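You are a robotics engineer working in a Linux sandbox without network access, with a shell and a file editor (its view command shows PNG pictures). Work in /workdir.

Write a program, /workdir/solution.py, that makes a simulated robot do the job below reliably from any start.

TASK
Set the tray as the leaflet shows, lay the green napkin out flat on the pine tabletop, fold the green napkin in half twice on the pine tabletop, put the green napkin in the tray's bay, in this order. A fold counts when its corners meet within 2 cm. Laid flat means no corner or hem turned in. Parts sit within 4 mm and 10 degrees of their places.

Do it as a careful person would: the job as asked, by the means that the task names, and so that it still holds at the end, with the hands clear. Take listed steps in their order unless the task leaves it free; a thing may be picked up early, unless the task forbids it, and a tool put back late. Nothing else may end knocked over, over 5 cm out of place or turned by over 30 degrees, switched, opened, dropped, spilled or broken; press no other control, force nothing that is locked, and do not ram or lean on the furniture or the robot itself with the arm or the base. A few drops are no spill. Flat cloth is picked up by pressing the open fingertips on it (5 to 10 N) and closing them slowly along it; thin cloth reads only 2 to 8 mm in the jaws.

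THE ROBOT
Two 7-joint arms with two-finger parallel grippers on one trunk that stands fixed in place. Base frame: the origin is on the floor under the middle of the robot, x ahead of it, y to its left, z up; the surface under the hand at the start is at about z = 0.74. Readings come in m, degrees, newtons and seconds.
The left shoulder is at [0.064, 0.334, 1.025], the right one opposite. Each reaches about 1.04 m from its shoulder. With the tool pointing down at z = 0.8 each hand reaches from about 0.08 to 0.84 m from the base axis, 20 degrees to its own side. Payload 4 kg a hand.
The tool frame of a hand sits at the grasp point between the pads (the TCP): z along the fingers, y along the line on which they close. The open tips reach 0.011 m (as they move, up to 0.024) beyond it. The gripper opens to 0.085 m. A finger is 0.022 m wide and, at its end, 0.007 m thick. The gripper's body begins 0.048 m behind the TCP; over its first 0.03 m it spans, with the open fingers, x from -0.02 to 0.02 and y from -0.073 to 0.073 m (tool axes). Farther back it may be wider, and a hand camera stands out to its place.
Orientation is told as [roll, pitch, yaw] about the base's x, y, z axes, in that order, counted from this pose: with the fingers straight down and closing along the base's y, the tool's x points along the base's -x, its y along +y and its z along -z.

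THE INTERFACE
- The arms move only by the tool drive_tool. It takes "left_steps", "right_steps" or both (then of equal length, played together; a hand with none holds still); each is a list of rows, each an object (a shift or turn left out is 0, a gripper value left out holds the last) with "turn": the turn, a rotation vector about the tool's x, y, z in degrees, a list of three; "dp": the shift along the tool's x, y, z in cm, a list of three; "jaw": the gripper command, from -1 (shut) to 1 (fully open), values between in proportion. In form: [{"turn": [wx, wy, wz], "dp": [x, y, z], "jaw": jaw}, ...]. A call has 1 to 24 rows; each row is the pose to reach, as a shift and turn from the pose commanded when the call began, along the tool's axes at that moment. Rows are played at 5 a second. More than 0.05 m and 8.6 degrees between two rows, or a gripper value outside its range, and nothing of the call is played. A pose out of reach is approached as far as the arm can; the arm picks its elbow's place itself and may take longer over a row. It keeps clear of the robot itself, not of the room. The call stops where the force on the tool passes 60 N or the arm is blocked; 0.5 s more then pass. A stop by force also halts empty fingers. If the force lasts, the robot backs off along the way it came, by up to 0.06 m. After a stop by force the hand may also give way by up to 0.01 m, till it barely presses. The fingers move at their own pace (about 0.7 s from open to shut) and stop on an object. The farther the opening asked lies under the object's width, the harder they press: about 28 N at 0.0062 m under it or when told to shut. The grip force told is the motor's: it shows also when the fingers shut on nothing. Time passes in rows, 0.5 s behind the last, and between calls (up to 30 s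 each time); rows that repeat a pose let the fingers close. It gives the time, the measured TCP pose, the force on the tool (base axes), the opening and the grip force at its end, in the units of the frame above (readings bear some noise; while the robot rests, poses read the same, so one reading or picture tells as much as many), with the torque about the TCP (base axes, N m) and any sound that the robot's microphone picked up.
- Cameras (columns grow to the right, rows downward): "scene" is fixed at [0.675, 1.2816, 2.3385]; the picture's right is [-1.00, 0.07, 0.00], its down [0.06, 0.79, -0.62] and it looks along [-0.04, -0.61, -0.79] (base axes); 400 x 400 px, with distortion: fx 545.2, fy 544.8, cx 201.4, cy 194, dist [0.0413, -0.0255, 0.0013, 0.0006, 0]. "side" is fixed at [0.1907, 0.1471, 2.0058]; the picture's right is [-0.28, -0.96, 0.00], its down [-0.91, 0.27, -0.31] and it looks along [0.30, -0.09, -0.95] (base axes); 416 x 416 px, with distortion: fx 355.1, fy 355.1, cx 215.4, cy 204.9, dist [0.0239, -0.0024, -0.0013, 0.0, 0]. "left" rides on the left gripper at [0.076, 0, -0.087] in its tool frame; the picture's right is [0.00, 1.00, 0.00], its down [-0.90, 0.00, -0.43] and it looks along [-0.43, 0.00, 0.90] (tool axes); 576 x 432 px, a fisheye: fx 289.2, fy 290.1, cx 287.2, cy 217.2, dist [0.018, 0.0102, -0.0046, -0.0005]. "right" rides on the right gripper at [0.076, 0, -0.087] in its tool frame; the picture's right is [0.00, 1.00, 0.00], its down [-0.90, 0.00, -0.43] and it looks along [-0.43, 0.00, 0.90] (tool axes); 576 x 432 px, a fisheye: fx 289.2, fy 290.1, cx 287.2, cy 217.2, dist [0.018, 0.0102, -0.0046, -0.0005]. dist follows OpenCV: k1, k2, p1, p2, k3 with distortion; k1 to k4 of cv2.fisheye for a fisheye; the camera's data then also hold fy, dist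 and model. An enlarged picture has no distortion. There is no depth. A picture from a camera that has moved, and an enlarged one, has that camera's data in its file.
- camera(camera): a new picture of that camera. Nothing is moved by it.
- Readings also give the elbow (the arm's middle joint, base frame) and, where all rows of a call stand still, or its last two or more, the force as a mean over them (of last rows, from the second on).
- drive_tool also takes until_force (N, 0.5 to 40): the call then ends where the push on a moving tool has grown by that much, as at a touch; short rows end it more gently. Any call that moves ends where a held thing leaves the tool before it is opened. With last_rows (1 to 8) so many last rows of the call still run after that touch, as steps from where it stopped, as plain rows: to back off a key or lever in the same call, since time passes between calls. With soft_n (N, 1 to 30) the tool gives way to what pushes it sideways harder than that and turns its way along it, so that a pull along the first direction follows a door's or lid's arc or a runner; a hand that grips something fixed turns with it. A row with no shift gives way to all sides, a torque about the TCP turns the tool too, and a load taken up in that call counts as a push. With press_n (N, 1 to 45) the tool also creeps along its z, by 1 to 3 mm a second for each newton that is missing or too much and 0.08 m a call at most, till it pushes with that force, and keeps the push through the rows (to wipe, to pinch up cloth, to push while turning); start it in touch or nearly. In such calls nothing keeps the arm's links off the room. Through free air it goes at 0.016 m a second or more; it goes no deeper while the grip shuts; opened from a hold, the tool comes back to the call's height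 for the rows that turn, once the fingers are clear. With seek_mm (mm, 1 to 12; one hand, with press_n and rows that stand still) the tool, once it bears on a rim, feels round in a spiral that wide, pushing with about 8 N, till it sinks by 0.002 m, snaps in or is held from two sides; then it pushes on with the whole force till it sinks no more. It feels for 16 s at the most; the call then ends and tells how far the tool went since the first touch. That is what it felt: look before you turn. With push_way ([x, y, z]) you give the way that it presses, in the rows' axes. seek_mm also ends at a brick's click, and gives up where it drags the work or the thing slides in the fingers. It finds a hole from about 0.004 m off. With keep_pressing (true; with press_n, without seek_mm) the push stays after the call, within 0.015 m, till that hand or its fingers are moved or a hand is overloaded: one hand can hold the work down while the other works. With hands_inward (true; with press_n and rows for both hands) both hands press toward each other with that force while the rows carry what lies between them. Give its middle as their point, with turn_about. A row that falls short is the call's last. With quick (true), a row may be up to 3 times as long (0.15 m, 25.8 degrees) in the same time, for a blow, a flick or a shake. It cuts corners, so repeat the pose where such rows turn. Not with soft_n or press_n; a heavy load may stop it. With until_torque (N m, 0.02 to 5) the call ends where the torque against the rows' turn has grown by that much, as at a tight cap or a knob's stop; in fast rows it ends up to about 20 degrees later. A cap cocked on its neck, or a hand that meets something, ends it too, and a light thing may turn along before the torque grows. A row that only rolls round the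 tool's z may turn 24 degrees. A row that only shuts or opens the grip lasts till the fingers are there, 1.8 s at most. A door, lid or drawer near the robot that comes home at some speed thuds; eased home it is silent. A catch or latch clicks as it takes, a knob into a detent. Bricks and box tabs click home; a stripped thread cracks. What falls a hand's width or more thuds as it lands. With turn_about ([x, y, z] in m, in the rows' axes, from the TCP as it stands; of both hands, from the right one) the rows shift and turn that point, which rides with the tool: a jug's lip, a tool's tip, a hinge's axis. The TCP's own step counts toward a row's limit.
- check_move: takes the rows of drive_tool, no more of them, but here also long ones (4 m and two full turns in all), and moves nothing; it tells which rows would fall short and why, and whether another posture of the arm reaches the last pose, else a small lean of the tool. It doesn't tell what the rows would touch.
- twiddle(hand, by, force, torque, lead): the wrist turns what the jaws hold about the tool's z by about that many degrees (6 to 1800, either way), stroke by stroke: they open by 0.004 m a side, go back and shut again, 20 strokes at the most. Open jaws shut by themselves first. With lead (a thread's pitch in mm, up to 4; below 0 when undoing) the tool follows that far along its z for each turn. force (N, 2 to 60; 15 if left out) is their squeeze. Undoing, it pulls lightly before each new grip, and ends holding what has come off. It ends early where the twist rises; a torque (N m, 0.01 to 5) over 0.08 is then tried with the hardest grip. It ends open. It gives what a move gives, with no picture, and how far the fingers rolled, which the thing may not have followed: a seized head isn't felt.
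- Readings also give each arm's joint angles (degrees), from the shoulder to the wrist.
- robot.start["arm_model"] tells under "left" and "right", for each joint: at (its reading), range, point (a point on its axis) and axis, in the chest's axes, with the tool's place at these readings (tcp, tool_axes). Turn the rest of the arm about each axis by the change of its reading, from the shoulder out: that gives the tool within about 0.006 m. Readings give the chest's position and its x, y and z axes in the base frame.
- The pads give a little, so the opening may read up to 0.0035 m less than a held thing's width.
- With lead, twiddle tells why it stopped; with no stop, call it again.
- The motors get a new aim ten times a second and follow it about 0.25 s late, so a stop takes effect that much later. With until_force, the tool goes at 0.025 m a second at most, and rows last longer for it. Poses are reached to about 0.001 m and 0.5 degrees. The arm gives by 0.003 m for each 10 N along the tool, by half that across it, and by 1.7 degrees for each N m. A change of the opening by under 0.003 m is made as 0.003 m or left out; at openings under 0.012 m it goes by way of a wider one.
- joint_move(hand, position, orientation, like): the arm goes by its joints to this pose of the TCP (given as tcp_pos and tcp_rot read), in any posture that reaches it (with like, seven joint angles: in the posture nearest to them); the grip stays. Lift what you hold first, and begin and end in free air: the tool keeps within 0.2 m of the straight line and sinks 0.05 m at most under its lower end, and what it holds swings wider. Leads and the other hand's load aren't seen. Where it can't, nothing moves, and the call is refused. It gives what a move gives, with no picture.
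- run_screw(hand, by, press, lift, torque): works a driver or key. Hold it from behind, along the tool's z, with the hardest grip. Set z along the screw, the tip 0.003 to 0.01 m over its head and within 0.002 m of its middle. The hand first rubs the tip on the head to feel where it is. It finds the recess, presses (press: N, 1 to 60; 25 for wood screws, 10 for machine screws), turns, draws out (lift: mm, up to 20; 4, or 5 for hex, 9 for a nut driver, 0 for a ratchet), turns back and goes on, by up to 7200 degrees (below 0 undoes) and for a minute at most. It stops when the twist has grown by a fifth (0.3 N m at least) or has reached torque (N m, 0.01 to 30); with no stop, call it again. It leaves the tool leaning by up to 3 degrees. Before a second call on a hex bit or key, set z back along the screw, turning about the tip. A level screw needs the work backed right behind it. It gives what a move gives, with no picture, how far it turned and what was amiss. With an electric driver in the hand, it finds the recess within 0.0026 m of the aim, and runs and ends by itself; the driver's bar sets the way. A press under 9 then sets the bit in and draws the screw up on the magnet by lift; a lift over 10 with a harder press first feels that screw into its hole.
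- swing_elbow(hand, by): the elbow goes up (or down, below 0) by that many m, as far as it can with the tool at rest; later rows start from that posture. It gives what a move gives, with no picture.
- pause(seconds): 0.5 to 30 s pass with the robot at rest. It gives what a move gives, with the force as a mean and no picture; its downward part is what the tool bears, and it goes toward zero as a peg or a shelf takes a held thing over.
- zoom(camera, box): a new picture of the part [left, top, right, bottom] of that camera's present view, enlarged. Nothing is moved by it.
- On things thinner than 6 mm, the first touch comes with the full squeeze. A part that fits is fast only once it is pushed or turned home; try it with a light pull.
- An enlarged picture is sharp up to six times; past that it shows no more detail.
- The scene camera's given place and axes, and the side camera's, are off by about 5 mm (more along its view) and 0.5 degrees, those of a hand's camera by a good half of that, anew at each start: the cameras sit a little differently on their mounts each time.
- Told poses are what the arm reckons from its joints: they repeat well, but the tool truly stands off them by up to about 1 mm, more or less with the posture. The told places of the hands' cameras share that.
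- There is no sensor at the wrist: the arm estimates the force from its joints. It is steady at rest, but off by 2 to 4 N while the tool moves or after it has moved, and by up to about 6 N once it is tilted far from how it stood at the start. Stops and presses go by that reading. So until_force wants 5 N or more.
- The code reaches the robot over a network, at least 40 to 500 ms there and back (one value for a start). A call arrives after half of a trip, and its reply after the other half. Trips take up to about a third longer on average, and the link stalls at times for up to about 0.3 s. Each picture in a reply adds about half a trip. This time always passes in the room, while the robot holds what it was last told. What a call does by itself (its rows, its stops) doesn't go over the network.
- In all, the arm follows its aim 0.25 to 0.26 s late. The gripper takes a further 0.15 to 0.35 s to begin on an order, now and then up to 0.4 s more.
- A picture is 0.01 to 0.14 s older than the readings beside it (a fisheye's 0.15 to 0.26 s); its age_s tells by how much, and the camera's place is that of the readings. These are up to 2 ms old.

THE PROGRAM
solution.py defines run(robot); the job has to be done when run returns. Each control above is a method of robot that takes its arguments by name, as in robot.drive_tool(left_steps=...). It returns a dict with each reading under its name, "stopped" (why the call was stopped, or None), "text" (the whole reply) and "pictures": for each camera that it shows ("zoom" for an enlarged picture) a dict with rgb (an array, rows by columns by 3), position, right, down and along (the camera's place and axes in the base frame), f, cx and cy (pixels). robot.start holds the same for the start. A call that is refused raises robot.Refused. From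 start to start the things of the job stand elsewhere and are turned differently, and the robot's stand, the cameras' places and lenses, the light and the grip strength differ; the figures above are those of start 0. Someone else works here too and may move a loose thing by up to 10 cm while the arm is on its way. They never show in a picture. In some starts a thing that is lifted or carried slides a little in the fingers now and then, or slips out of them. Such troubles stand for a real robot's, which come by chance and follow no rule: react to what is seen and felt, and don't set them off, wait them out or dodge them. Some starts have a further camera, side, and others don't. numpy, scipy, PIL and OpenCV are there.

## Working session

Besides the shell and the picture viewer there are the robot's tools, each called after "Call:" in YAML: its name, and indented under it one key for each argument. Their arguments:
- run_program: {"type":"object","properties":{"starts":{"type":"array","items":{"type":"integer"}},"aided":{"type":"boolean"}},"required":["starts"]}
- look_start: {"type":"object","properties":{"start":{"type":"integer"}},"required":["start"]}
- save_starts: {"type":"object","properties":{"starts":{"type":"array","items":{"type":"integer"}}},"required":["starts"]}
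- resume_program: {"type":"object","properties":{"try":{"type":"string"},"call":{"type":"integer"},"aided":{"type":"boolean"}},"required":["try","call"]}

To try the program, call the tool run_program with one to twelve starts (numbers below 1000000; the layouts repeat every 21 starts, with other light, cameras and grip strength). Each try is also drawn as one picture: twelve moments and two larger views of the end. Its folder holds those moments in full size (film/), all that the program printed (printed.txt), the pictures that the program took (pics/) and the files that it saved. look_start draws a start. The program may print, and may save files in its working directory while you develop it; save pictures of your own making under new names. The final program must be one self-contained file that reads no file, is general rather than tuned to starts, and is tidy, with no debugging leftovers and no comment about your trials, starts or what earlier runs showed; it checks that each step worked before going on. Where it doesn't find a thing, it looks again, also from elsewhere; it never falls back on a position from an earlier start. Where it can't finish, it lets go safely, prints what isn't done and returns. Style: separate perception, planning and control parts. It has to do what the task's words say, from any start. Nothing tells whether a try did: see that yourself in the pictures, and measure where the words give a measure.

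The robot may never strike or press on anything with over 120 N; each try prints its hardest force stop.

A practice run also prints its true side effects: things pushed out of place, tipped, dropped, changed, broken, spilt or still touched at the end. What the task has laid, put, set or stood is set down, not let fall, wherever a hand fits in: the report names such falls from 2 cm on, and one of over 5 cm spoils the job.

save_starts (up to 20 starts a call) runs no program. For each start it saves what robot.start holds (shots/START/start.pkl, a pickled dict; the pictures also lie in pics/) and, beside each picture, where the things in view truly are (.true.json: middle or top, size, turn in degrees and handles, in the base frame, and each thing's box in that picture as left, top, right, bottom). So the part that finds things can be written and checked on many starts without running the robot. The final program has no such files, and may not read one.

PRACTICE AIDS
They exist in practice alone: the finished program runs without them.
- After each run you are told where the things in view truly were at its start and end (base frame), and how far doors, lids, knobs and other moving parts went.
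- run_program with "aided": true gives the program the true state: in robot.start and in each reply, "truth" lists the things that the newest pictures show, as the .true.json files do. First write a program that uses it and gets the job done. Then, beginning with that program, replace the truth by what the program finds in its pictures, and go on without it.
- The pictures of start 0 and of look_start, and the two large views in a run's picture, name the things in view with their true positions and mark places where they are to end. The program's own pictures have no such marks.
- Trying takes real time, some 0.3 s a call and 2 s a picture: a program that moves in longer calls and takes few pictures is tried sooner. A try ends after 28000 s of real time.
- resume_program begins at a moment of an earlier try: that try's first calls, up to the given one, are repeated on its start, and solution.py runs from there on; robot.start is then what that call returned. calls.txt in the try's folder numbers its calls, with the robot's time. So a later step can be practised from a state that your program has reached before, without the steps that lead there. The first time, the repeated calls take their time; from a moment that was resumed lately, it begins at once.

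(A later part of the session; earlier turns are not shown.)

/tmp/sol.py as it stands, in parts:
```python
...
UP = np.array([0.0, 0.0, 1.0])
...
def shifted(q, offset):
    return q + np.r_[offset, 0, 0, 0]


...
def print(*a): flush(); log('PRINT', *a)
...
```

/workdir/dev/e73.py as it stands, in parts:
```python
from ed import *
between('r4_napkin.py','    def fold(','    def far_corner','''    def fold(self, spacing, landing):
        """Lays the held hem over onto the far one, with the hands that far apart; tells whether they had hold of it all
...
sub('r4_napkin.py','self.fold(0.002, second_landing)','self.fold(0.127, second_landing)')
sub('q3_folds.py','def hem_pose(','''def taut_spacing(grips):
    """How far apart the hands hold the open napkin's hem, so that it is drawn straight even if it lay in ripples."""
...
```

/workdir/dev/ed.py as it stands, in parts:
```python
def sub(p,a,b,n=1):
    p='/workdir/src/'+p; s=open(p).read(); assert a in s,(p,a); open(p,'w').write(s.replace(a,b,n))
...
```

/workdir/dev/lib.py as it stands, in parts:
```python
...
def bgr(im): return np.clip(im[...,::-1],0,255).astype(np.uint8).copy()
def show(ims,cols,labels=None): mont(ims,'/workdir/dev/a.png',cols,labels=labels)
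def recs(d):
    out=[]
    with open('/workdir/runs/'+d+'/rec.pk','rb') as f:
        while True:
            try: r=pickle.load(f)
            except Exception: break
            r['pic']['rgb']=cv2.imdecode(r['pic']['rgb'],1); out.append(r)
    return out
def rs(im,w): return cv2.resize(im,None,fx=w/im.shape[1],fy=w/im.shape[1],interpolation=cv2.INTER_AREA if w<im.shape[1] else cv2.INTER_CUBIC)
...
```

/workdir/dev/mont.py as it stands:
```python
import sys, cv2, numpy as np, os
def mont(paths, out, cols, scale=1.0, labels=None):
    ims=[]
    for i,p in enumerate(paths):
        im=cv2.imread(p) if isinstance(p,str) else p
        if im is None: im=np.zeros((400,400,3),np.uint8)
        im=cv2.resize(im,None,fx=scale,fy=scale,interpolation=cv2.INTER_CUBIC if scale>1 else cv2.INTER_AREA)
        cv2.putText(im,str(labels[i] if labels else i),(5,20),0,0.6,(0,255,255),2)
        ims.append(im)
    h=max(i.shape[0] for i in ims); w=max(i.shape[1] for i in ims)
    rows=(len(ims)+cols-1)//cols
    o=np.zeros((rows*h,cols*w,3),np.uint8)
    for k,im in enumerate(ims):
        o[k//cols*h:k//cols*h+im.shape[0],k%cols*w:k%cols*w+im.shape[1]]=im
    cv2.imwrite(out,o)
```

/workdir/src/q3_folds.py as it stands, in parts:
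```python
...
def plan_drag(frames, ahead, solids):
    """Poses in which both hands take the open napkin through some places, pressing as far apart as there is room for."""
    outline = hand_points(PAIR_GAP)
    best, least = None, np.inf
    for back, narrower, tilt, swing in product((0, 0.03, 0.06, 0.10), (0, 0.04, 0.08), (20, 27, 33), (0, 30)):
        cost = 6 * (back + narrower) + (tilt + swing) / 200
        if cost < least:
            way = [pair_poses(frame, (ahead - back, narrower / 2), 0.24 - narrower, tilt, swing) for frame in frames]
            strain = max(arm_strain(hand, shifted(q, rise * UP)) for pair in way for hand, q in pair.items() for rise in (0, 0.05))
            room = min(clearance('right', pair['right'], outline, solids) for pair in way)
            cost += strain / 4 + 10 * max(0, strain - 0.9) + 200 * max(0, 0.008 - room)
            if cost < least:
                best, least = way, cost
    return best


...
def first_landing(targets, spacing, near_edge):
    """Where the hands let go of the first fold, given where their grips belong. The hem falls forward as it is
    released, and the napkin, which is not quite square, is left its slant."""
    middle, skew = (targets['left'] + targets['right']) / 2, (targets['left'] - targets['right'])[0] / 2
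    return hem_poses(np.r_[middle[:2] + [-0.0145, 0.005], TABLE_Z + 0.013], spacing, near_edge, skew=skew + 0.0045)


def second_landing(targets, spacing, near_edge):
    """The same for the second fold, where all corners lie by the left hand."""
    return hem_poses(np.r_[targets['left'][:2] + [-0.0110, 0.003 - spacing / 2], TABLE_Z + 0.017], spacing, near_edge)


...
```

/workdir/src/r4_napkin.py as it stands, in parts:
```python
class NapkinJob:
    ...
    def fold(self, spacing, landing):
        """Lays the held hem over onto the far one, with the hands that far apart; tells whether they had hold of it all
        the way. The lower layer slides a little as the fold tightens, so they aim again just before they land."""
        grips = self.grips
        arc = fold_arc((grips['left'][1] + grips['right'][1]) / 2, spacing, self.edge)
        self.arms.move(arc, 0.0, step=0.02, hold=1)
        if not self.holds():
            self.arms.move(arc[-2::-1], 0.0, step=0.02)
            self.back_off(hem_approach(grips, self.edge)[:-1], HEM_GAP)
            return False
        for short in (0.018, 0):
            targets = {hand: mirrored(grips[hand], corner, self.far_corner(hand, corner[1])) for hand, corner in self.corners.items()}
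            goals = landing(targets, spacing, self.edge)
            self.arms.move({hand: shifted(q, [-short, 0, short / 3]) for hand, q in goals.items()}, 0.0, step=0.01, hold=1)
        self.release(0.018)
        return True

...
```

```bash
cd /workdir/dev; cat t48.py; python - <<'E'
from lib import *
for d in ('047_start2155','047_start2165'):
    R=recs(d); print([(k,r['tag']) for k,r in enumerate(R)])
E
```

```text
from lib import *
ims=[];lab=[]
for a in sys.argv[2:]:
    d,ks=a.split(':'); R=recs(d if '_' in d else sys.argv[1]+'_start'+d)
    for k in ks.split(','):
        r=R[int(k)]; ims.append(rs(bgr(r['pic']['rgb']),260)); lab.append('%s:%s %s'%(d[-3:],k,r['tag'][:4]))
show(ims,6,lab)
[(0, 'cal'), (1, 'cal'), (2, 'cal'), (3, 'cal'), (4, 'cal'), (5, 'cal'), (6, 'cal'), (7, 'survey'), (8, 'survey'), (9, 'survey'), (10, 'survey'), (11, 'survey'), (12, 'survey'), (13, 'hem'), (14, 'hem'), (15, 'near'), (16, 'near'), (17, 'near'), (18, 'near'), (19, 'pre'), (20, 'survey'), (21, 'survey'), (22, 'survey'), (23, 'hem'), (24, 'near'), (25, 'near'), (26, 'pre'), (27, 'survey'), (28, 'survey'), (29, 'put_in_bay'), (30, 'survey'), (31, 'survey'), (32, 'hem'), (33, 'pre'), (34, 'put_in_bay')]
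[(0, 'cal'), (1, 'cal'), (2, 'cal'), (3, 'cal'), (4, 'cal'), (5, 'cal'), (6, 'cal'), (7, 'survey'), (8, 'survey'), (9, 'survey'), (10, 'survey'), (11, 'hem'), (12, 'hem'), (13, 'near'), (14, 'near'), (15, 'near'), (16, 'near'), (17, 'pre'), (18, 'survey'), (19, 'survey'), (20, 'survey'), (21, 'hem'), (22, 'near'), (23, 'near'), (24, 'pre'), (25, 'survey'), (26, 'survey'), (27, 'put_in_bay'), (28, 'survey'), (29, 'survey'), (30, 'hem'), (31, 'pre'), (32, 'put_in_bay')]
```

```bash
cd /workdir; cat src/p4_napkin.py; cat src/r1_arms.py
```

```text
@dataclass(frozen=True, eq=False)
class Sheet:
    """The napkin as it lies: a rectangle and the points seen on its outline."""
    frame: Frame
    half: np.ndarray
    outline: np.ndarray

    @property
    def middle(self):
        return self.frame.point((0, 0), TABLE_Z)

    def corner(self, ahead, left):
        """A corner, where the last stretches of its two sides meet."""
        inward = self.half - self.frame.local(self.outline) * [ahead, left]
        ends = [inward[(abs(inward[:, k]) < 0.015) & (abs(inward[:, 1 - k] - 0.04) < 0.03), k] for k in (0, 1)]
        return self.frame.point((self.half - [np.percentile(end, 20) if len(end) > 20 else 0 for end in ends]) * [ahead, left], TABLE_Z)

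    def ragged(self):
        """How far the outline strays from the rectangle, as it does at a corner or hem that is turned in."""
        return abs((abs(self.frame.local(self.outline)) - self.half).max(1)).max()

    def is_flat(self, size):
        """Whether it has its full size and all its corners."""
        tips = [norm(self.outline - self.corner(*signs)[:2]).min() for signs in product((-1, 1), repeat=2)]
        return abs(2 * self.half - size).max() < 0.024 and self.ragged() < 0.028 and max(tips) < 0.014

    def mismatch(self, size):
        """About how far the corners of a fold along x are apart. Its longer layer exceeds the size by half of that."""
        return norm(np.maximum(2 * self.half - size, 0) * [2, 1])


def napkin_cover(picture, cells, cell, near_edge):
    """Which cells the napkin covers and which are in view. Its green checks tell it from everything else, and its
    cream ones from the tabletop round it. Beyond the table's edge, what is grey, dark or glaring is left out."""
    def nearby(values, mask):
        return cv2.blur(values * mask, (81, 81)) / (cv2.blur(np.float32(mask), (81, 81)) + 1e-3)

    seen = picture.sees(cells)
    tint, shade, glare, pale = (picture.sample(image, cells) for image in (picture.tint, picture.shade, picture.glare, picture.tinged(CREAM_TINT)))
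    green = tint @ GREENNESS * seen
    checks = ndimage.binary_opening((green > 0.12) & (tint[..., 0] < -0.1) & (tint[..., 1] > -0.15), iterations=2)
    close_by = ndimage.distance_transform_edt(~checks) * cell < 1.6 * CHECK_SIDE
    on_table = seen & (cells[..., 0] > near_edge + 0.004)
    cream = on_table & (pale > 0.5 + 0.7 * nearby(np.clip(pale, 0, 0.8), on_table & ~close_by))
    clothlike = (tint[..., 1] > -0.19) & (shade > nearby(shade, checks & on_table) - 0.35) & (glare < 0.3)
    cover = ndimage.binary_opening(close_by & (cream | ((green > 0.06) & (on_table | clothlike))), iterations=2)
    cover = cv2.morphologyEx(np.uint8(cover), cv2.MORPH_CLOSE, cv2.getStructuringElement(cv2.MORPH_ELLIPSE, (33, 33)))
    patches, count = ndimage.label(cover)
    sizes = np.bincount(patches[checks], minlength=count + 1)
    return ndimage.binary_fill_holes((patches == sizes.argmax()) & (patches > 0)), seen


def find_napkin(picture, centre, half, near_edge):
    """The napkin, or as much of it as lies within a level square; or None."""
    cell = 0.001
    cells = Frame(*centre[:2], 0).point(grid((-half, half), (-half, half), cell), centre[2])
    cover, seen = napkin_cover(picture, cells, cell, near_edge)
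    if cover.sum() * cell ** 2 < 0.004:
        return None
    rim = cover & ~ndimage.binary_erosion(cover)
    outline = cells[rim & ndimage.binary_erosion(seen, iterations=5)][:, :2]
    if len(outline) < 100:
        return None

    def sides(turn):
        """For each side of a rectangle so turned, its distance from the centre and how many points lie on it."""
        reaches = (outline - centre[:2]) @ unit(turn + np.r_[0:360:90])[:, :2].T
        bins = np.arange(-1.5 * half, 1.5 * half, cell)
        counts = ndimage.gaussian_filter1d(np.array([np.histogram(reach, bins)[0] for reach in reaches.T], float), 2)
        counts *= bins[1:] > reaches.max(0)[:, None] - 0.04
        return bins[counts.argmax(1)] + cell, counts.max(1)

    turn = max(np.r_[-45:45:1.5], key=lambda turn: sides(turn)[1].sum())
    turn = max(turn + np.r_[-1.5:1.6:0.25], key=lambda turn: sides(turn)[1].sum())
    reach = sides(turn)[0]
    frame = Frame(*Frame(*centre[:2], turn).point((reach[:2] - reach[2:]) / 2, 0)[:2], turn)
    return Sheet(frame, (reach[:2] + reach[2:]) / 2, outline)


# ======================================================================================================
# Control
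# ======================================================================================================

class Arms:
    """Moves the hands through poses and takes pictures with their cameras."""

    def __init__(self, robot):
        self.robot = robot
        self.reading = robot.start
        self.heading = dict.fromkeys(HANDS, 0.0)
        self.camera = {hand: Camera(np.zeros(6)) for hand in HANDS}

    def call(self, control, **arguments):
        try:
            return getattr(self.robot, control)(**arguments)
        except self.robot.Refused as refusal:
            raise Trouble(f'{control} was refused: {refusal}') from None

    def pose(self, hand):
        axes = Rot.from_euler('xyz', self.reading[hand + '_tcp_rot'], degrees=True).as_matrix() * [-1, 1, -1]
        return pose_of(self.reading[hand + '_tcp_pos'], axes, self.heading[hand])

    def gap(self, hand):
        return self.reading[hand + '_finger_gap']

    def grips(self, hand):
        return self.reading[hand + '_grasp_force'] > 12

    def stopped(self):
        return self.reading['stopped'] or ''

    def lost(self):
        return 'held thing' in self.stopped()

    def play(self, paths, gap=None, **options):
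        """Plays rows of poses, in as many calls as they need, up to the first stop."""
        base = {hand: self.pose(hand) for hand in paths}
        jaw = {} if gap is None else {'jaw': float(np.clip(2 * gap / FULL_GAP - 1, -1, 1))}
        count = len(next(iter(paths.values())))
        for rows in np.array_split(np.arange(count), -(-count // 24)):
            steps = {}
            for hand, path in paths.items():
                back = tool_axes(base[hand]).T
                steps[hand + '_steps'] = [
                    dict(dp=(100 * back @ (path[row][:3] - base[hand][:3])).tolist(),
                         turn=Rot.from_matrix(back @ tool_axes(path[row])).as_rotvec(degrees=True).tolist(), **jaw)
                    for row in rows]
                self.heading[hand] = (base[hand][3] + path[rows[-1]][3]) / 2
                base[hand] = path[rows[-1]]
            self.reading = self.call('drive_tool', **steps, **options)
            for hand in paths:
                self.heading[hand] = self.pose(hand)[3]
                if options:
                    base[hand] = self.pose(hand)
            if self.stopped() or any(norm((self.pose(hand) - base[hand])[:3]) > 0.02 for hand in paths):
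                break

    def move(self, goals, gap=None, step=0.04, hold=0, **options):
        """Takes hands through poses: {hand: pose or poses}, or a list of such with one pose a hand. It ends early,
        without complaint, at a touch that the options ask for or, unless a gap is set, where a held thing is lost."""
        if isinstance(goals, list):
            goals = {hand: [goal[hand] for goal in goals] for hand in goals[0]}
        goals = {hand: np.atleast_2d(goal) for hand, goal in goals.items()}
        paths = smooth_paths({hand: self.pose(hand) for hand in goals}, goals, step, hold)
        for _ in range(4):
            self.play(paths, gap, **options)
            if gap is None or not self.lost():
                break
            done = np.argmin(sum(norm((path - self.pose(hand)) / [1, 1, 1, 300, 300, 300]) for hand, path in paths.items()))
            paths = {hand: path[done:] for hand, path in paths.items()}
        for hand, goal in goals.items():
            if norm((self.pose(hand) - goal[-1])[:3]) > 0.015 and not (options or self.lost()):
                raise Trouble(f'the {hand} hand fell short of its goal: {self.stopped() or "out of reach"}')

    def shift(self, hands, offset, **options):
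        self.move({hand: shifted(self.pose(hand), offset) for hand in hands}, **options)

    def wait(self, hands, rows, gap=None, **options):
        self.play({hand: [self.pose(hand)] * rows for hand in hands}, gap, **options)

    def shut(self, hands):
        for rows in (3, 1, 1, 1):
            self.wait(hands, rows, 0.0)
            if not self.stopped() and all(self.grips(hand) for hand in hands):
                return

    def reseat(self, hand, q):
        """Goes to a pose in free air by the joints, so that the elbow ends up and the wrist unwound; failing that, in a line."""
        turn = Rot.from_matrix(tool_axes(q) * [-1, 1, -1]).as_euler('xyz', degrees=True)
        try:
            self.reading = self.call('joint_move', hand=hand, position=q[:3].tolist(), orientation=turn.tolist(),
                                     like=posture(hand, q)[0].tolist())
            self.heading[hand] = q[3]
        except Trouble:
            self.move({hand: q}, hold=1)
            self.raise_elbow(hand)

    def raise_elbow(self, hand, tolerance=0.06):
        if norm(self.reading[hand + '_elbow'] - elbow_of(hand, self.pose(hand))) > tolerance:
            self.reading = self.call('swing_elbow', hand=hand, by=0.2)

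    def look(self, hand):
        return self._picture(hand, self.call('camera', camera=hand)['pictures'][hand])

    def zoom(self, hand, points):
        """An enlarged picture of the part of the hand camera's view that holds the points."""
        axes = tool_axes(self.pose(hand)) @ CAMERA_AXES
        view = self._picture(hand, {**self.robot.start['pictures'][hand], **dict(zip(('right', 'down', 'along'), axes.T))})
        pixels = view.project(np.reshape(points, (-1, 3)))
        half = np.clip(np.ptp(pixels, axis=0).max() / 2, 20, view.height / 2)
        middle = np.clip((pixels.min(0) + pixels.max(0)) / 2, half, [view.width - half, view.height - half])
        return self._picture(hand, self.call('zoom', camera=hand, box=np.r_[middle - half, middle + half].tolist())['pictures']['zoom'])

    def _picture(self, hand, data):
        return Picture(data, self.camera[hand], self.pose(hand)[:3], self.gap(hand))
```

```bash
cd /workdir/dev; python - <<'E'
from lib import *
ims=[];lab=[]
for d,ks in (('047_start2155',(15,17,19)),('047_start2155',(24,25,26))):
    R=recs(d)
    for k in ks: ims.append(rs(bgr(R[k]['pic']['rgb']),380)); lab.append('%d %s'%(k,R[k]['tag']))
show(ims,3,lab)
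E
```

```text
(no output)
```

View /workdir/dev/a.png

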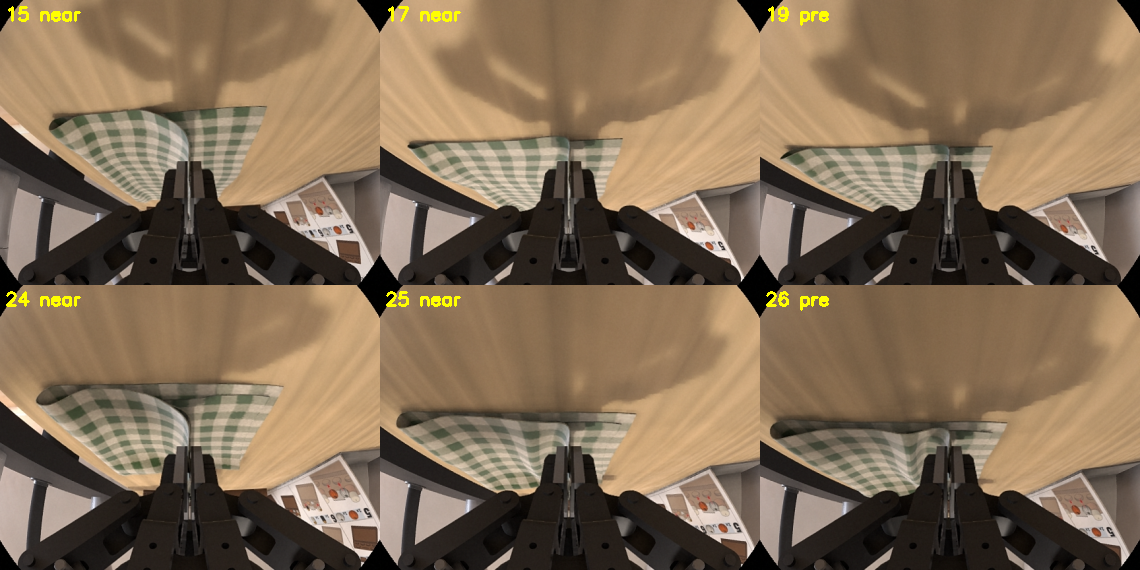

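```bash
cd /workdir/dev; python - <<'E'
from ed import *
sub('r4_napkin.py','for short in (0.018, 0):','for rise in (0.015, 0):')
sub('r4_napkin.py','shifted(q, [-short, 0, short / 3])','shifted(q, rise * UP)')
sub('q3_folds.py','[-0.0145, 0.005]','[-0.0155, 0.005]')
sub('q3_folds.py','[-0.0110, 0.003 - spacing / 2]','[-0.0135, 0.004 - spacing / 2]')
E
cd ..; dev/build.sh dev/dbg.py dev/cl.py dev/notray.py; python dev/mock.py dbg.py cl.py notray.py 2>&1 | tail -3; grep -n "for rise" -A4 src/r4_napkin.py
```

```text
2109 solution.py
second_fold k11 E228 | S [210, 373] 0 [350, 175] rag 0 ov [-35, -35] E171 | S [158, 373] 0 [350, 175] rag 0 ov [17, 17] cnr -17 F 0 0 hem [2.0, 2.0]  cnr 245 cnr 245 J 53 -20 76 E350 | S [160, 373] 0 [175, 175] rag 0 ov [-73, -73] t108 n90
put_in_bay k18 E196 | S [150, 373] 0 [175, 175] rag 0 ov [-62, -62] E159 | S [70, 373] 0 [175, 175] rag 0 ov [17, 17] cnr -17 F 0 0 hem [2.0, 2.0]  J 53 -20 76 t166 n131
end t 166.10000000000002 cpu 5 elbow y -0.249
178:        for rise in (0.015, 0):
179-            targets = {hand: mirrored(grips[hand], corner, self.far_corner(hand, corner[1])) for hand, corner in self.corners.items()}
180-            goals = landing(targets, spacing, self.edge)
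181-            self.arms.move({hand: shifted(q, rise * UP) for hand, q in goals.items()}, 0.0, step=0.01, hold=1)
182-        self.release(0.018)
```

Call:
run_program:
  starts: [2205,2206,2208,2209,2212,2213,2215,2217,2219,2220,2221,2223]
  aided: true

```text
start 2205: the program ran to its end; ended at 330 s after 152 calls; force stops 0; side effects: none; picture: runs/048_start2205/film.png
truly, at the start (base frame, m): copper cup middle [0.554, -0.364, 0.76], turned -65.0 degrees; copper cup middle [0.787, -0.336, 0.76], turned 67.0 degrees; salt shaker middle [0.378, -0.365, 0.769], turned -26.0 degrees; pepper shaker middle [0.375, -0.511, 0.769], turned -60.0 degrees; mini white pumpkin middle [0.466, -0.447, 0.76], turned -93.0 degrees; mini orange pumpkin middle [0.437, -0.367, 0.761], turned -81.0 degrees; thanks card middle [0.695, -0.387, 0.776], turned -85.0 degrees; votive candle middle [0.483, -0.529, 0.774], turned 29.0 degrees; votive candle middle [0.536, -0.445, 0.774], turned 42.0 degrees; green napkin middle [0.523, 0.171, 0.74], its own corners [[0.335, 0.346, 0.741], [0.351, -0.007, 0.741], [0.702, 0.003, 0.741], [0.686, 0.355, 0.741]], 100% lying open; pine tabletop top [0.64, 0.0, 0.74], turned -90.0 degrees; tray's bay top [0.484, -0.17, 0.748], turned -90.0 degrees; card block middle [0.695, -0.387, 0.748], turned -85.0 degrees; guest tray middle [0.545, -0.17, 0.753], turned -90.0 degrees
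truly, at the end (base frame, m): copper cup middle [0.554, -0.364, 0.76], turned -65.0 degrees; copper cup middle [0.787, -0.336, 0.76], turned 67.0 degrees; salt shaker middle [0.378, -0.365, 0.769], turned -26.0 degrees; pepper shaker middle [0.375, -0.511, 0.769], turned -60.0 degrees; mini white pumpkin middle [0.466, -0.447, 0.76], turned -93.0 degrees; mini orange pumpkin middle [0.437, -0.367, 0.761], turned -81.0 degrees; thanks card middle [0.695, -0.387, 0.776], turned -85.0 degrees; votive candle middle [0.483, -0.529, 0.774], turned 29.0 degrees; votive candle middle [0.536, -0.445, 0.774], turned 42.0 degrees; green napkin middle [0.489, -0.176, 0.754], its own corners [[0.401, -0.095, 0.752], [0.406, -0.106, 0.75], [0.4, -0.103, 0.75], [0.41, -0.106, 0.752]], 26% lying open; pine tabletop top [0.64, 0.0, 0.74], turned -90.0 degrees; tray's bay top [0.484, -0.17, 0.748], turned -90.0 degrees; guest tray middle [0.545, -0.17, 0.753], turned -90.0 degrees; tray leaflet middle [0.849, -0.05, 0.873], turned -90.0 degrees; card block middle [0.695, -0.387, 0.748], turned -85.0 degrees

start 2206: the program ran to its end; ended at 307 s after 161 calls; force stops 0; side effects: none; picture: runs/048_start2206/film.png
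truly, at the start (base frame, m): copper cup middle [0.538, -0.326, 0.76], turned -163.0 degrees; copper cup middle [0.67, -0.308, 0.76], turned -92.0 degrees; salt shaker middle [0.78, -0.417, 0.769], turned 62.0 degrees; pepper shaker middle [0.64, -0.226, 0.769], turned -43.0 degrees; mini white pumpkin middle [0.563, -0.245, 0.76], turned 74.0 degrees; mini orange pumpkin middle [0.453, -0.255, 0.761], turned -104.0 degrees; thanks card middle [0.784, -0.288, 0.776], turned -87.0 degrees; votive candle middle [0.454, -0.333, 0.774], turned 83.0 degrees; votive candle middle [0.469, -0.428, 0.774], turned 79.0 degrees; green napkin middle [0.61, 0.215, 0.741], its own corners [[0.467, 0.428, 0.741], [0.403, 0.08, 0.741], [0.747, 0.048, 0.781], [0.81, 0.354, 0.744]], 100% lying open; pine tabletop top [0.69, 0.1, 0.74], turned -90.0 degrees; tray's bay top [0.534, -0.07, 0.748], turned -90.0 degrees; guest tray middle [0.595, -0.07, 0.753], turned -90.0 degrees; card block middle [0.784, -0.288, 0.748], turned -87.0 degrees
truly, at the end (base frame, m): copper cup middle [0.538, -0.326, 0.76], turned -163.0 degrees; copper cup middle [0.67, -0.308, 0.76], turned -92.0 degrees; salt shaker middle [0.78, -0.417, 0.769], turned 62.0 degrees; pepper shaker middle [0.64, -0.226, 0.769], turned -43.0 degrees; mini white pumpkin middle [0.563, -0.245, 0.76], turned 74.0 degrees; mini orange pumpkin middle [0.453, -0.255, 0.761], turned -104.0 degrees; thanks card middle [0.784, -0.288, 0.776], turned -87.0 degrees; votive candle middle [0.454, -0.333, 0.774], turned 83.0 degrees; votive candle middle [0.469, -0.428, 0.774], turned 79.0 degrees; green napkin middle [0.534, -0.075, 0.752], its own corners [[0.446, 0.009, 0.752], [0.446, -0.004, 0.75], [0.445, 0.003, 0.749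], [0.454, -0.003, 0.753]], 26% lying open; pine tabletop top [0.69, 0.1, 0.74], turned -90.0 degrees; tray's bay top [0.534, -0.07, 0.748], turned -90.0 degrees; guest tray middle [0.595, -0.07, 0.753], turned -90.0 degrees; card block middle [0.784, -0.288, 0.748], turned -87.0 degrees; tray leaflet middle [0.895, 0.105, 0.873], turned -90.0 degrees

start 2208: the program ran to its end; ended at 323 s after 151 calls; force stops 0; side effects: none; picture: runs/048_start2208/film.png
truly, at the start (base frame, m): copper cup middle [0.64, -0.374, 0.76], turned 73.0 degrees; copper cup middle [0.725, -0.387, 0.76], turned -166.0 degrees; salt shaker middle [0.552, -0.313, 0.769], turned 109.0 degrees; pepper shaker middle [0.511, -0.372, 0.769], turned -161.0 degrees; mini white pumpkin middle [0.642, -0.237, 0.76], turned 88.0 degrees; mini orange pumpkin middle [0.547, -0.222, 0.761], turned -93.0 degrees; thanks card middle [0.737, -0.261, 0.776], turned -110.0 degrees; votive candle middle [0.477, -0.278, 0.774], turned -119.0 degrees; votive candle middle [0.967, -0.246, 0.774], turned -9.0 degrees; green napkin middle [0.589, 0.269, 0.74], its own corners [[0.392, 0.416, 0.713], [0.443, 0.069, 0.741], [0.789, 0.126, 0.741], [0.726, 0.473, 0.741]], 100% lying open; pine tabletop top [0.74, 0.1, 0.74], turned -90.0 degrees; tray's bay top [0.584, -0.07, 0.748], turned -90.0 degrees; card block middle [0.737, -0.261, 0.748], turned -110.0 degrees; guest tray middle [0.645, -0.07, 0.753], turned -90.0 degrees
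truly, at the end (base frame, m): copper cup middle [0.64, -0.374, 0.76], turned 73.0 degrees; copper cup middle [0.725, -0.387, 0.76], turned -166.0 degrees; salt shaker middle [0.552, -0.313, 0.769], turned 109.0 degrees; pepper shaker middle [0.511, -0.372, 0.769], turned -161.0 degrees; mini white pumpkin middle [0.642, -0.237, 0.76], turned 88.0 degrees; mini orange pumpkin middle [0.547, -0.222, 0.761], turned -93.0 degrees; thanks card middle [0.737, -0.261, 0.776], turned -110.0 degrees; votive candle middle [0.477, -0.278, 0.774], turned -119.0 degrees; votive candle middle [0.967, -0.246, 0.774], turned -9.0 degrees; green napkin middle [0.588, -0.074, 0.754], its own corners [[0.5, 0.006, 0.752], [0.503, -0.007, 0.75], [0.499, -0.002, 0.75], [0.507, -0.004, 0.753]], 25% lying open; pine tabletop top [0.74, 0.1, 0.74], turned -90.0 degrees; tray's bay top [0.584, -0.07, 0.748], turned -90.0 degrees; guest tray middle [0.645, -0.07, 0.753], turned -90.0 degrees; card block middle [0.737, -0.261, 0.748], turned -110.0 degrees; tray leaflet middle [0.943, 0.054, 0.873], turned -89.0 degrees

start 2209: the program ran to its end; ended at 321 s after 144 calls; force stops 0; side effects: none; picture: runs/048_start2209/film.png
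truly, at the start (base frame, m): copper cup middle [0.613, -0.301, 0.76], turned -59.0 degrees; copper cup middle [0.857, -0.32, 0.76], turned -33.0 degrees; salt shaker middle [0.444, -0.464, 0.769], turned 171.0 degrees; pepper shaker middle [0.366, -0.33, 0.769], turned 50.0 degrees; mini white pumpkin middle [0.547, -0.476, 0.76], turned -44.0 degrees; mini orange pumpkin middle [0.486, -0.309, 0.761], turned -113.0 degrees; thanks card middle [0.756, -0.336, 0.776], turned -69.0 degrees; votive candle middle [0.707, -0.45, 0.774], turned -124.0 degrees; votive candle middle [0.622, -0.435, 0.774], turned -94.0 degrees; green napkin middle [0.51, 0.252, 0.74], its own corners [[0.333, 0.439, 0.741], [0.328, 0.085, 0.741], [0.678, 0.073, 0.741], [0.684, 0.426, 0.741]], 100% lying open; pine tabletop top [0.64, 0.05, 0.74], turned -90.0 degrees; tray's bay top [0.484, -0.12, 0.748], turned -90.0 degrees; guest tray middle [0.545, -0.12, 0.753], turned -90.0 degrees; tray leaflet middle [0.841, 0.002, 0.873], turned -91.0 degrees; card block middle [0.756, -0.336, 0.748], turned -69.0 degrees
truly, at the end (base frame, m): copper cup middle [0.613, -0.301, 0.76], turned -59.0 degrees; copper cup middle [0.857, -0.32, 0.76], turned -33.0 degrees; salt shaker middle [0.444, -0.464, 0.769], turned 171.0 degrees; pepper shaker middle [0.366, -0.33, 0.769], turned 50.0 degrees; mini white pumpkin middle [0.547, -0.476, 0.76], turned -44.0 degrees; mini orange pumpkin middle [0.486, -0.309, 0.761], turned -113.0 degrees; thanks card middle [0.756, -0.336, 0.776], turned -69.0 degrees; votive candle middle [0.707, -0.45, 0.774], turned -124.0 degrees; votive candle middle [0.622, -0.435, 0.774], turned -94.0 degrees; green napkin middle [0.492, -0.122, 0.752], its own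 corners [[0.399, -0.044, 0.75], [0.401, -0.056, 0.75], [0.4, -0.053, 0.749], [0.41, -0.044, 0.753]], 26% lying open; pine tabletop top [0.64, 0.05, 0.74], turned -90.0 degrees; tray's bay top [0.484, -0.12, 0.748], turned -90.0 degrees; guest tray middle [0.545, -0.12, 0.753], turned -90.0 degrees; tray leaflet middle [0.841, 0.002, 0.873], turned -91.0 degrees; card block middle [0.756, -0.336, 0.748], turned -69.0 degrees

start 2212: the program ran to its end; ended at 347 s after 176 calls; force stops 0; side effects: none; picture: runs/048_start2212/film.png
truly, at the start (base frame, m): copper cup middle [0.383, -0.336, 0.76], turned -115.0 degrees; copper cup middle [0.587, -0.254, 0.76], turned 168.0 degrees; salt shaker middle [0.515, -0.292, 0.769], turned 90.0 degrees; pepper shaker middle [0.453, -0.352, 0.769], turned -86.0 degrees; mini white pumpkin middle [0.367, -0.241, 0.76], turned 33.0 degrees; mini orange pumpkin middle [0.459, -0.267, 0.761], turned -92.0 degrees; thanks card middle [0.703, -0.28, 0.776], turned -91.0 degrees; votive candle middle [0.804, -0.21, 0.774], turned 124.0 degrees; votive candle middle [0.613, -0.352, 0.774], turned 24.0 degrees; green napkin middle [0.524, 0.246, 0.74], its own corners [[0.307, 0.384, 0.741], [0.387, 0.04, 0.748], [0.73, 0.112, 0.741], [0.651, 0.456, 0.741]], 100% lying open; pine tabletop top [0.64, 0.1, 0.74], turned -90.0 degrees; tray's bay top [0.484, -0.07, 0.748], turned -90.0 degrees; card block middle [0.703, -0.28, 0.748], turned -91.0 degrees; guest tray middle [0.545, -0.07, 0.753], turned -90.0 degrees; tray leaflet middle [0.849, 0.05, 0.873], turned -90.0 degrees
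truly, at the end (base frame, m): copper cup middle [0.383, -0.336, 0.76], turned -115.0 degrees; copper cup middle [0.587, -0.254, 0.76], turned 168.0 degrees; salt shaker middle [0.515, -0.292, 0.769], turned 90.0 degrees; pepper shaker middle [0.453, -0.352, 0.769], turned -86.0 degrees; mini white pumpkin middle [0.367, -0.241, 0.76], turned 33.0 degrees; mini orange pumpkin middle [0.459, -0.267, 0.761], turned -92.0 degrees; thanks card middle [0.703, -0.28, 0.776], turned -91.0 degrees; votive candle middle [0.804, -0.21, 0.774], turned 124.0 degrees; votive candle middle [0.613, -0.352, 0.774], turned 24.0 degrees; green napkin middle [0.488, -0.063, 0.752], its own corners [[0.401, 0.018, 0.752], [0.4, 0.006, 0.75], [0.401, 0.01, 0.75], [0.4, 0.014, 0.753]], 26% lying open; pine tabletop top [0.64, 0.1, 0.74], turned -90.0 degrees; tray's bay top [0.487, -0.059, 0.748], turned -93.0 degrees; guest tray middle [0.548, -0.063, 0.753], turned -93.0 degrees; card block middle [0.703, -0.28, 0.748], turned -91.0 degrees; tray leaflet middle [0.849, 0.05, 0.873], turned -90.0 degrees

start 2213: the program ran to its end; ended at 319 s after 162 calls; force stops 0; side effects: none; picture: runs/048_start2213/film.png
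truly, at the start (base frame, m): copper cup middle [0.456, -0.463, 0.76], turned 3.0 degrees; copper cup middle [0.443, -0.585, 0.76], turned 118.0 degrees; salt shaker middle [0.392, -0.513, 0.769], turned -170.0 degrees; pepper shaker middle [0.395, -0.378, 0.769], turned 76.0 degrees; mini white pumpkin middle [0.674, -0.585, 0.76], turned -112.0 degrees; mini orange pumpkin middle [0.477, -0.396, 0.761], turned -92.0 degrees; thanks card middle [0.758, -0.47, 0.776], turned -112.0 degrees; votive candle middle [0.84, -0.532, 0.774], turned 131.0 degrees; votive candle middle [0.58, -0.418, 0.774], turned -136.0 degrees; green napkin middle [0.551, 0.112, 0.74], its own corners [[0.465, 0.354, 0.741], [0.347, 0.034, 0.695], [0.631, -0.104, 0.763], [0.778, 0.198, 0.741]], 100% lying open; pine tabletop top [0.69, -0.05, 0.74], turned -90.0 degrees; tray's bay top [0.534, -0.22, 0.748], turned -90.0 degrees; card block middle [0.758, -0.47, 0.748], turned -112.0 degrees; guest tray middle [0.595, -0.22, 0.753], turned -90.0 degrees
truly, at the end (base frame, m): copper cup middle [0.456, -0.463, 0.76], turned 3.0 degrees; copper cup middle [0.443, -0.585, 0.76], turned 118.0 degrees; salt shaker middle [0.392, -0.513, 0.769], turned -170.0 degrees; pepper shaker middle [0.395, -0.378, 0.769], turned 76.0 degrees; mini white pumpkin middle [0.674, -0.585, 0.76], turned -112.0 degrees; mini orange pumpkin middle [0.477, -0.396, 0.761], turned -92.0 degrees; thanks card middle [0.758, -0.47, 0.776], turned -112.0 degrees; votive candle middle [0.84, -0.532, 0.774], turned 131.0 degrees; votive candle middle [0.58, -0.418, 0.774], turned -136.0 degrees; green napkin middle [0.537, -0.226, 0.754], its own corners [[0.448, -0.143, 0.754], [0.453, -0.155, 0.751], [0.45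, -0.15, 0.75], [0.46, -0.153, 0.753]], 26% lying open; pine tabletop top [0.69, -0.05, 0.74], turned -90.0 degrees; tray's bay top [0.534, -0.22, 0.748], turned -90.0 degrees; guest tray middle [0.595, -0.22, 0.753], turned -90.0 degrees; tray leaflet middle [0.893, -0.151, 0.873], turned -90.0 degrees

start 2215: the program ran to its end; ended at 323 s after 145 calls; force stops 0; side effects: none; picture: runs/048_start2215/film.png
truly, at the start (base frame, m): copper cup middle [0.397, -0.332, 0.76], turned 167.0 degrees; copper cup middle [0.792, -0.293, 0.76], turned 160.0 degrees; salt shaker middle [0.331, -0.376, 0.769], turned 50.0 degrees; pepper shaker middle [0.354, -0.221, 0.769], turned -115.0 degrees; mini white pumpkin middle [0.669, -0.36, 0.76], turned -26.0 degrees; mini orange pumpkin middle [0.487, -0.212, 0.761], turned -82.0 degrees; thanks card middle [0.692, -0.256, 0.776], turned -82.0 degrees; votive candle middle [0.567, -0.215, 0.774], turned -94.0 degrees; votive candle middle [0.424, -0.267, 0.774], turned -180.0 degrees; green napkin middle [0.455, 0.392, 0.74], its own corners [[0.33, 0.617, 0.741], [0.246, 0.276, 0.719], [0.573, 0.177, 0.741], [0.667, 0.518, 0.741]], 100% lying open; pine tabletop top [0.59, 0.15, 0.74], turned -90.0 degrees; tray's bay top [0.434, -0.02, 0.748], turned -90.0 degrees; guest tray middle [0.495, -0.02, 0.753], turned -90.0 degrees; card block middle [0.692, -0.256, 0.748], turned -82.0 degrees; tray leaflet middle [0.793, 0.101, 0.873], turned -91.0 degrees
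truly, at the end (base frame, m): copper cup middle [0.397, -0.332, 0.76], turned 167.0 degrees; copper cup middle [0.792, -0.293, 0.76], turned 160.0 degrees; salt shaker middle [0.331, -0.376, 0.769], turned 50.0 degrees; pepper shaker middle [0.354, -0.221, 0.769], turned -115.0 degrees; mini white pumpkin middle [0.669, -0.36, 0.76], turned -26.0 degrees; mini orange pumpkin middle [0.487, -0.212, 0.761], turned -82.0 degrees; thanks card middle [0.692, -0.256, 0.776], turned -82.0 degrees; votive candle middle [0.567, -0.215, 0.774], turned -94.0 degrees; votive candle middle [0.424, -0.267, 0.774], turned -180.0 degrees; green napkin middle [0.437, -0.03, 0.752], its own corners [[0.353, 0.055, 0.752], [0.35, 0.039, 0.75], [0.352, 0.048, 0.749], [0.359, 0.041, 0.753]], 26% lying open; pine tabletop top [0.59, 0.15, 0.74], turned -90.0 degrees; tray's bay top [0.434, -0.02, 0.748], turned -90.0 degrees; guest tray middle [0.495, -0.02, 0.753], turned -90.0 degrees; card block middle [0.692, -0.256, 0.748], turned -82.0 degrees; tray leaflet middle [0.793, 0.101, 0.873], turned -91.0 degrees

start 2217: the program ran to its end; ended at 335 s after 168 calls; force stops 0; side effects: none; picture: runs/048_start2217/film.png
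truly, at the start (base frame, m): copper cup middle [0.52, -0.454, 0.76], turned -143.0 degrees; copper cup middle [0.72, -0.371, 0.76], turned -10.0 degrees; salt shaker middle [0.535, -0.534, 0.769], turned 126.0 degrees; pepper shaker middle [0.333, -0.546, 0.769], turned -28.0 degrees; mini white pumpkin middle [0.335, -0.467, 0.76], turned 98.0 degrees; mini orange pumpkin middle [0.428, -0.431, 0.761], turned -106.0 degrees; thanks card middle [0.657, -0.466, 0.776], turned -91.0 degrees; votive candle middle [0.443, -0.577, 0.774], turned 81.0 degrees; votive candle middle [0.351, -0.399, 0.774], turned 75.0 degrees; green napkin middle [0.473, 0.18, 0.74], its own corners [[0.313, 0.381, 0.741], [0.277, 0.029, 0.741], [0.625, -0.012, 0.741], [0.661, 0.339, 0.741]], 100% lying open; pine tabletop top [0.59, -0.05, 0.74], turned -90.0 degrees; tray's bay top [0.434, -0.22, 0.748], turned -90.0 degrees; card block middle [0.657, -0.466, 0.748], turned -91.0 degrees; guest tray middle [0.495, -0.22, 0.753], turned -90.0 degrees
truly, at the end (base frame, m): copper cup middle [0.52, -0.454, 0.76], turned -143.0 degrees; copper cup middle [0.72, -0.371, 0.76], turned -10.0 degrees; salt shaker middle [0.535, -0.534, 0.769], turned 126.0 degrees; pepper shaker middle [0.333, -0.546, 0.769], turned -28.0 degrees; mini white pumpkin middle [0.335, -0.467, 0.76], turned 98.0 degrees; mini orange pumpkin middle [0.428, -0.431, 0.761], turned -106.0 degrees; thanks card middle [0.657, -0.466, 0.776], turned -91.0 degrees; votive candle middle [0.443, -0.577, 0.774], turned 81.0 degrees; votive candle middle [0.35, -0.399, 0.774], turned 75.0 degrees; green napkin middle [0.431, -0.236, 0.752], its own corners [[0.345, -0.144, 0.749], [0.351, -0.166, 0.75], [0.345, -0.155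, 0.749], [0.356, -0.157, 0.753]], 27% lying open; pine tabletop top [0.59, -0.05, 0.74], turned -90.0 degrees; tray's bay top [0.434, -0.22, 0.748], turned -90.0 degrees; guest tray middle [0.495, -0.22, 0.753], turned -90.0 degrees; tray leaflet middle [0.799, -0.1, 0.873], turned -90.0 degrees

start 2219: the program ran to its end; ended at 315 s after 162 calls; force stops 0; side effects: none; picture: runs/048_start2219/film.png
truly, at the start (base frame, m): copper cup middle [0.823, -0.339, 0.76], turned 17.0 degrees; copper cup middle [0.668, -0.323, 0.76], turned -154.0 degrees; salt shaker middle [0.458, -0.374, 0.769], turned 165.0 degrees; pepper shaker middle [0.538, -0.406, 0.769], turned 18.0 degrees; mini white pumpkin middle [0.583, -0.314, 0.76], turned -145.0 degrees; mini orange pumpkin middle [0.517, -0.301, 0.761], turned -81.0 degrees; thanks card middle [0.749, -0.302, 0.776], turned -96.0 degrees; votive candle middle [0.462, -0.507, 0.774], turned 23.0 degrees; votive candle middle [0.672, -0.415, 0.774], turned 179.0 degrees; green napkin middle [0.616, 0.219, 0.74], its own corners [[0.488, 0.442, 0.741], [0.399, 0.1, 0.741], [0.737, 0.006, 0.741], [0.826, 0.347, 0.741]], 100% lying open; pine tabletop top [0.69, 0.05, 0.74], turned -90.0 degrees; tray's bay top [0.534, -0.12, 0.748], turned -90.0 degrees; guest tray middle [0.595, -0.12, 0.753], turned -90.0 degrees; card block middle [0.749, -0.302, 0.748], turned -96.0 degrees; tray leaflet middle [0.893, -0.025, 0.873], turned -91.0 degrees
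truly, at the end (base frame, m): copper cup middle [0.823, -0.339, 0.76], turned 17.0 degrees; copper cup middle [0.668, -0.323, 0.76], turned -154.0 degrees; salt shaker middle [0.458, -0.374, 0.769], turned 165.0 degrees; pepper shaker middle [0.538, -0.406, 0.769], turned 18.0 degrees; mini white pumpkin middle [0.583, -0.314, 0.76], turned -145.0 degrees; mini orange pumpkin middle [0.517, -0.301, 0.761], turned -81.0 degrees; thanks card middle [0.749, -0.302, 0.776], turned -96.0 degrees; votive candle middle [0.462, -0.507, 0.774], turned 23.0 degrees; votive candle middle [0.672, -0.415, 0.774], turned 179.0 degrees; green napkin middle [0.538, -0.128, 0.752], its own corners [[0.448, -0.046, 0.75], [0.449, -0.06, 0.75], [0.448, -0.053, 0.749], [0.456, -0.059, 0.752]], 26% lying open; pine tabletop top [0.69, 0.05, 0.74], turned -90.0 degrees; tray's bay top [0.534, -0.12, 0.748], turned -90.0 degrees; guest tray middle [0.595, -0.12, 0.753], turned -90.0 degrees; card block middle [0.749, -0.302, 0.748], turned -96.0 degrees; tray leaflet middle [0.893, -0.025, 0.873], turned -91.0 degrees

start 2220: the program ran to its end; ended at 355 s after 161 calls; force stops 0; side effects: none; picture: runs/048_start2220/film.png
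truly, at the start (base frame, m): copper cup middle [0.393, -0.366, 0.76], turned 88.0 degrees; copper cup middle [0.576, -0.309, 0.76], turned 65.0 degrees; salt shaker middle [0.407, -0.25, 0.769], turned -78.0 degrees; pepper shaker middle [0.601, -0.432, 0.769], turned -162.0 degrees; mini white pumpkin middle [0.467, -0.413, 0.76], turned -144.0 degrees; mini orange pumpkin middle [0.499, -0.248, 0.761], turned -95.0 degrees; thanks card middle [0.749, -0.31, 0.776], turned -109.0 degrees; votive candle middle [0.862, -0.257, 0.774], turned -27.0 degrees; votive candle middle [0.738, -0.436, 0.774], turned -114.0 degrees; green napkin middle [0.552, 0.317, 0.74], its own corners [[0.379, 0.506, 0.741], [0.366, 0.153, 0.741], [0.717, 0.134, 0.741], [0.729, 0.487, 0.741]], 100% lying open; pine tabletop top [0.64, 0.1, 0.74], turned -90.0 degrees; tray's bay top [0.484, -0.07, 0.748], turned -90.0 degrees; guest tray middle [0.545, -0.07, 0.753], turned -90.0 degrees; tray leaflet middle [0.849, 0.05, 0.873], turned -90.0 degrees; card block middle [0.749, -0.31, 0.748], turned -109.0 degrees
truly, at the end (base frame, m): copper cup middle [0.393, -0.366, 0.76], turned 88.0 degrees; copper cup middle [0.576, -0.309, 0.76], turned 65.0 degrees; salt shaker middle [0.407, -0.25, 0.769], turned -78.0 degrees; pepper shaker middle [0.601, -0.432, 0.769], turned -162.0 degrees; mini white pumpkin middle [0.467, -0.413, 0.76], turned -144.0 degrees; mini orange pumpkin middle [0.499, -0.248, 0.761], turned -95.0 degrees; thanks card middle [0.749, -0.31, 0.776], turned -109.0 degrees; votive candle middle [0.862, -0.257, 0.774], turned -27.0 degrees; votive candle middle [0.738, -0.436, 0.774], turned -114.0 degrees; green napkin middle [0.488, -0.075, 0.752], its own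 corners [[0.4, 0.005, 0.75], [0.399, -0.009, 0.75], [0.4, -0.002, 0.749], [0.408, 0.002, 0.752]], 26% lying open; pine tabletop top [0.64, 0.1, 0.74], turned -90.0 degrees; tray's bay top [0.484, -0.07, 0.748], turned -90.0 degrees; guest tray middle [0.545, -0.07, 0.753], turned -90.0 degrees; card block middle [0.749, -0.31, 0.748], turned -109.0 degrees; tray leaflet middle [0.849, 0.05, 0.873], turned -90.0 degrees

start 2221: the program ran to its end; ended at 348 s after 164 calls; force stops 0; side effects: none; picture: runs/048_start2221/film.png
truly, at the start (base frame, m): copper cup middle [0.711, -0.301, 0.76], turned -128.0 degrees; copper cup middle [0.346, -0.412, 0.76], turned -74.0 degrees; salt shaker middle [0.569, -0.274, 0.769], turned 119.0 degrees; pepper shaker middle [0.33, -0.316, 0.769], turned 64.0 degrees; mini white pumpkin middle [0.612, -0.423, 0.76], turned -25.0 degrees; mini orange pumpkin middle [0.409, -0.23, 0.761], turned -112.0 degrees; thanks card middle [0.646, -0.284, 0.776], turned -90.0 degrees; votive candle middle [0.466, -0.306, 0.774], turned 120.0 degrees; votive candle middle [0.453, -0.43, 0.774], turned 77.0 degrees; green napkin middle [0.483, 0.231, 0.741], its own corners [[0.341, 0.444, 0.741], [0.275, 0.097, 0.741], [0.617, 0.045, 0.77], [0.684, 0.372, 0.741]], 100% lying open; pine tabletop top [0.59, 0.1, 0.74], turned -90.0 degrees; tray's bay top [0.434, -0.07, 0.748], turned -90.0 degrees; card block middle [0.646, -0.284, 0.748], turned -90.0 degrees; guest tray middle [0.495, -0.07, 0.753], turned -90.0 degrees
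truly, at the end (base frame, m): copper cup middle [0.711, -0.301, 0.76], turned -128.0 degrees; copper cup middle [0.346, -0.412, 0.76], turned -74.0 degrees; salt shaker middle [0.569, -0.274, 0.769], turned 119.0 degrees; pepper shaker middle [0.33, -0.316, 0.769], turned 64.0 degrees; mini white pumpkin middle [0.612, -0.423, 0.76], turned -25.0 degrees; mini orange pumpkin middle [0.409, -0.23, 0.761], turned -112.0 degrees; thanks card middle [0.646, -0.284, 0.776], turned -90.0 degrees; votive candle middle [0.466, -0.306, 0.774], turned 120.0 degrees; votive candle middle [0.453, -0.43, 0.774], turned 77.0 degrees; green napkin middle [0.44, -0.077, 0.752], its own corners [[0.347, 0.008, 0.751], [0.349, -0.009, 0.75], [0.351, -0.003, 0.75], [0.361, 0.0, 0.752]], 26% lying open; pine tabletop top [0.59, 0.1, 0.74], turned -90.0 degrees; tray's bay top [0.434, -0.07, 0.748], turned -90.0 degrees; guest tray middle [0.495, -0.07, 0.753], turned -90.0 degrees; card block middle [0.646, -0.284, 0.748], turned -90.0 degrees; tray leaflet middle [0.799, 0.05, 0.873], turned -90.0 degrees

start 2223: the program ran to its end; ended at 317 s after 160 calls; force stops 0; side effects: none; picture: runs/048_start2223/film.png
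truly, at the start (base frame, m): copper cup middle [0.638, -0.241, 0.76], turned -69.0 degrees; copper cup middle [0.703, -0.387, 0.76], turned 73.0 degrees; salt shaker middle [0.474, -0.324, 0.769], turned 88.0 degrees; pepper shaker middle [0.625, -0.308, 0.769], turned 128.0 degrees; mini white pumpkin middle [0.602, -0.414, 0.76], turned 115.0 degrees; mini orange pumpkin middle [0.524, -0.243, 0.761], turned -82.0 degrees; thanks card middle [0.806, -0.31, 0.776], turned -88.0 degrees; votive candle middle [0.884, -0.233, 0.774], turned 67.0 degrees; votive candle middle [0.528, -0.447, 0.774], turned -59.0 degrees; green napkin middle [0.617, 0.315, 0.74], its own corners [[0.391, 0.433, 0.73], [0.5, 0.098, 0.741], [0.835, 0.201, 0.741], [0.725, 0.536, 0.741]], 100% lying open; pine tabletop top [0.74, 0.1, 0.74], turned -90.0 degrees; tray's bay top [0.584, -0.07, 0.748], turned -90.0 degrees; card block middle [0.806, -0.31, 0.748], turned -88.0 degrees; guest tray middle [0.645, -0.07, 0.753], turned -90.0 degrees
truly, at the end (base frame, m): copper cup middle [0.638, -0.241, 0.76], turned -69.0 degrees; copper cup middle [0.703, -0.387, 0.76], turned 73.0 degrees; salt shaker middle [0.474, -0.324, 0.769], turned 88.0 degrees; pepper shaker middle [0.625, -0.308, 0.769], turned 128.0 degrees; mini white pumpkin middle [0.602, -0.414, 0.76], turned 115.0 degrees; mini orange pumpkin middle [0.524, -0.243, 0.761], turned -82.0 degrees; thanks card middle [0.806, -0.31, 0.776], turned -88.0 degrees; votive candle middle [0.884, -0.233, 0.774], turned 67.0 degrees; votive candle middle [0.528, -0.447, 0.774], turned -59.0 degrees; green napkin middle [0.59, -0.071, 0.751], its own corners [[0.497, 0.004, 0.752], [0.498, -0.002, 0.75], [0.498, 0.003, 0.75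], [0.506, -0.005, 0.752]], 26% lying open; pine tabletop top [0.74, 0.1, 0.74], turned -90.0 degrees; tray's bay top [0.584, -0.07, 0.748], turned -90.0 degrees; guest tray middle [0.645, -0.07, 0.753], turned -90.0 degrees; card block middle [0.806, -0.31, 0.748], turned -88.0 degrees; tray leaflet middle [0.949, 0.05, 0.873], turned -90.0 degrees
```

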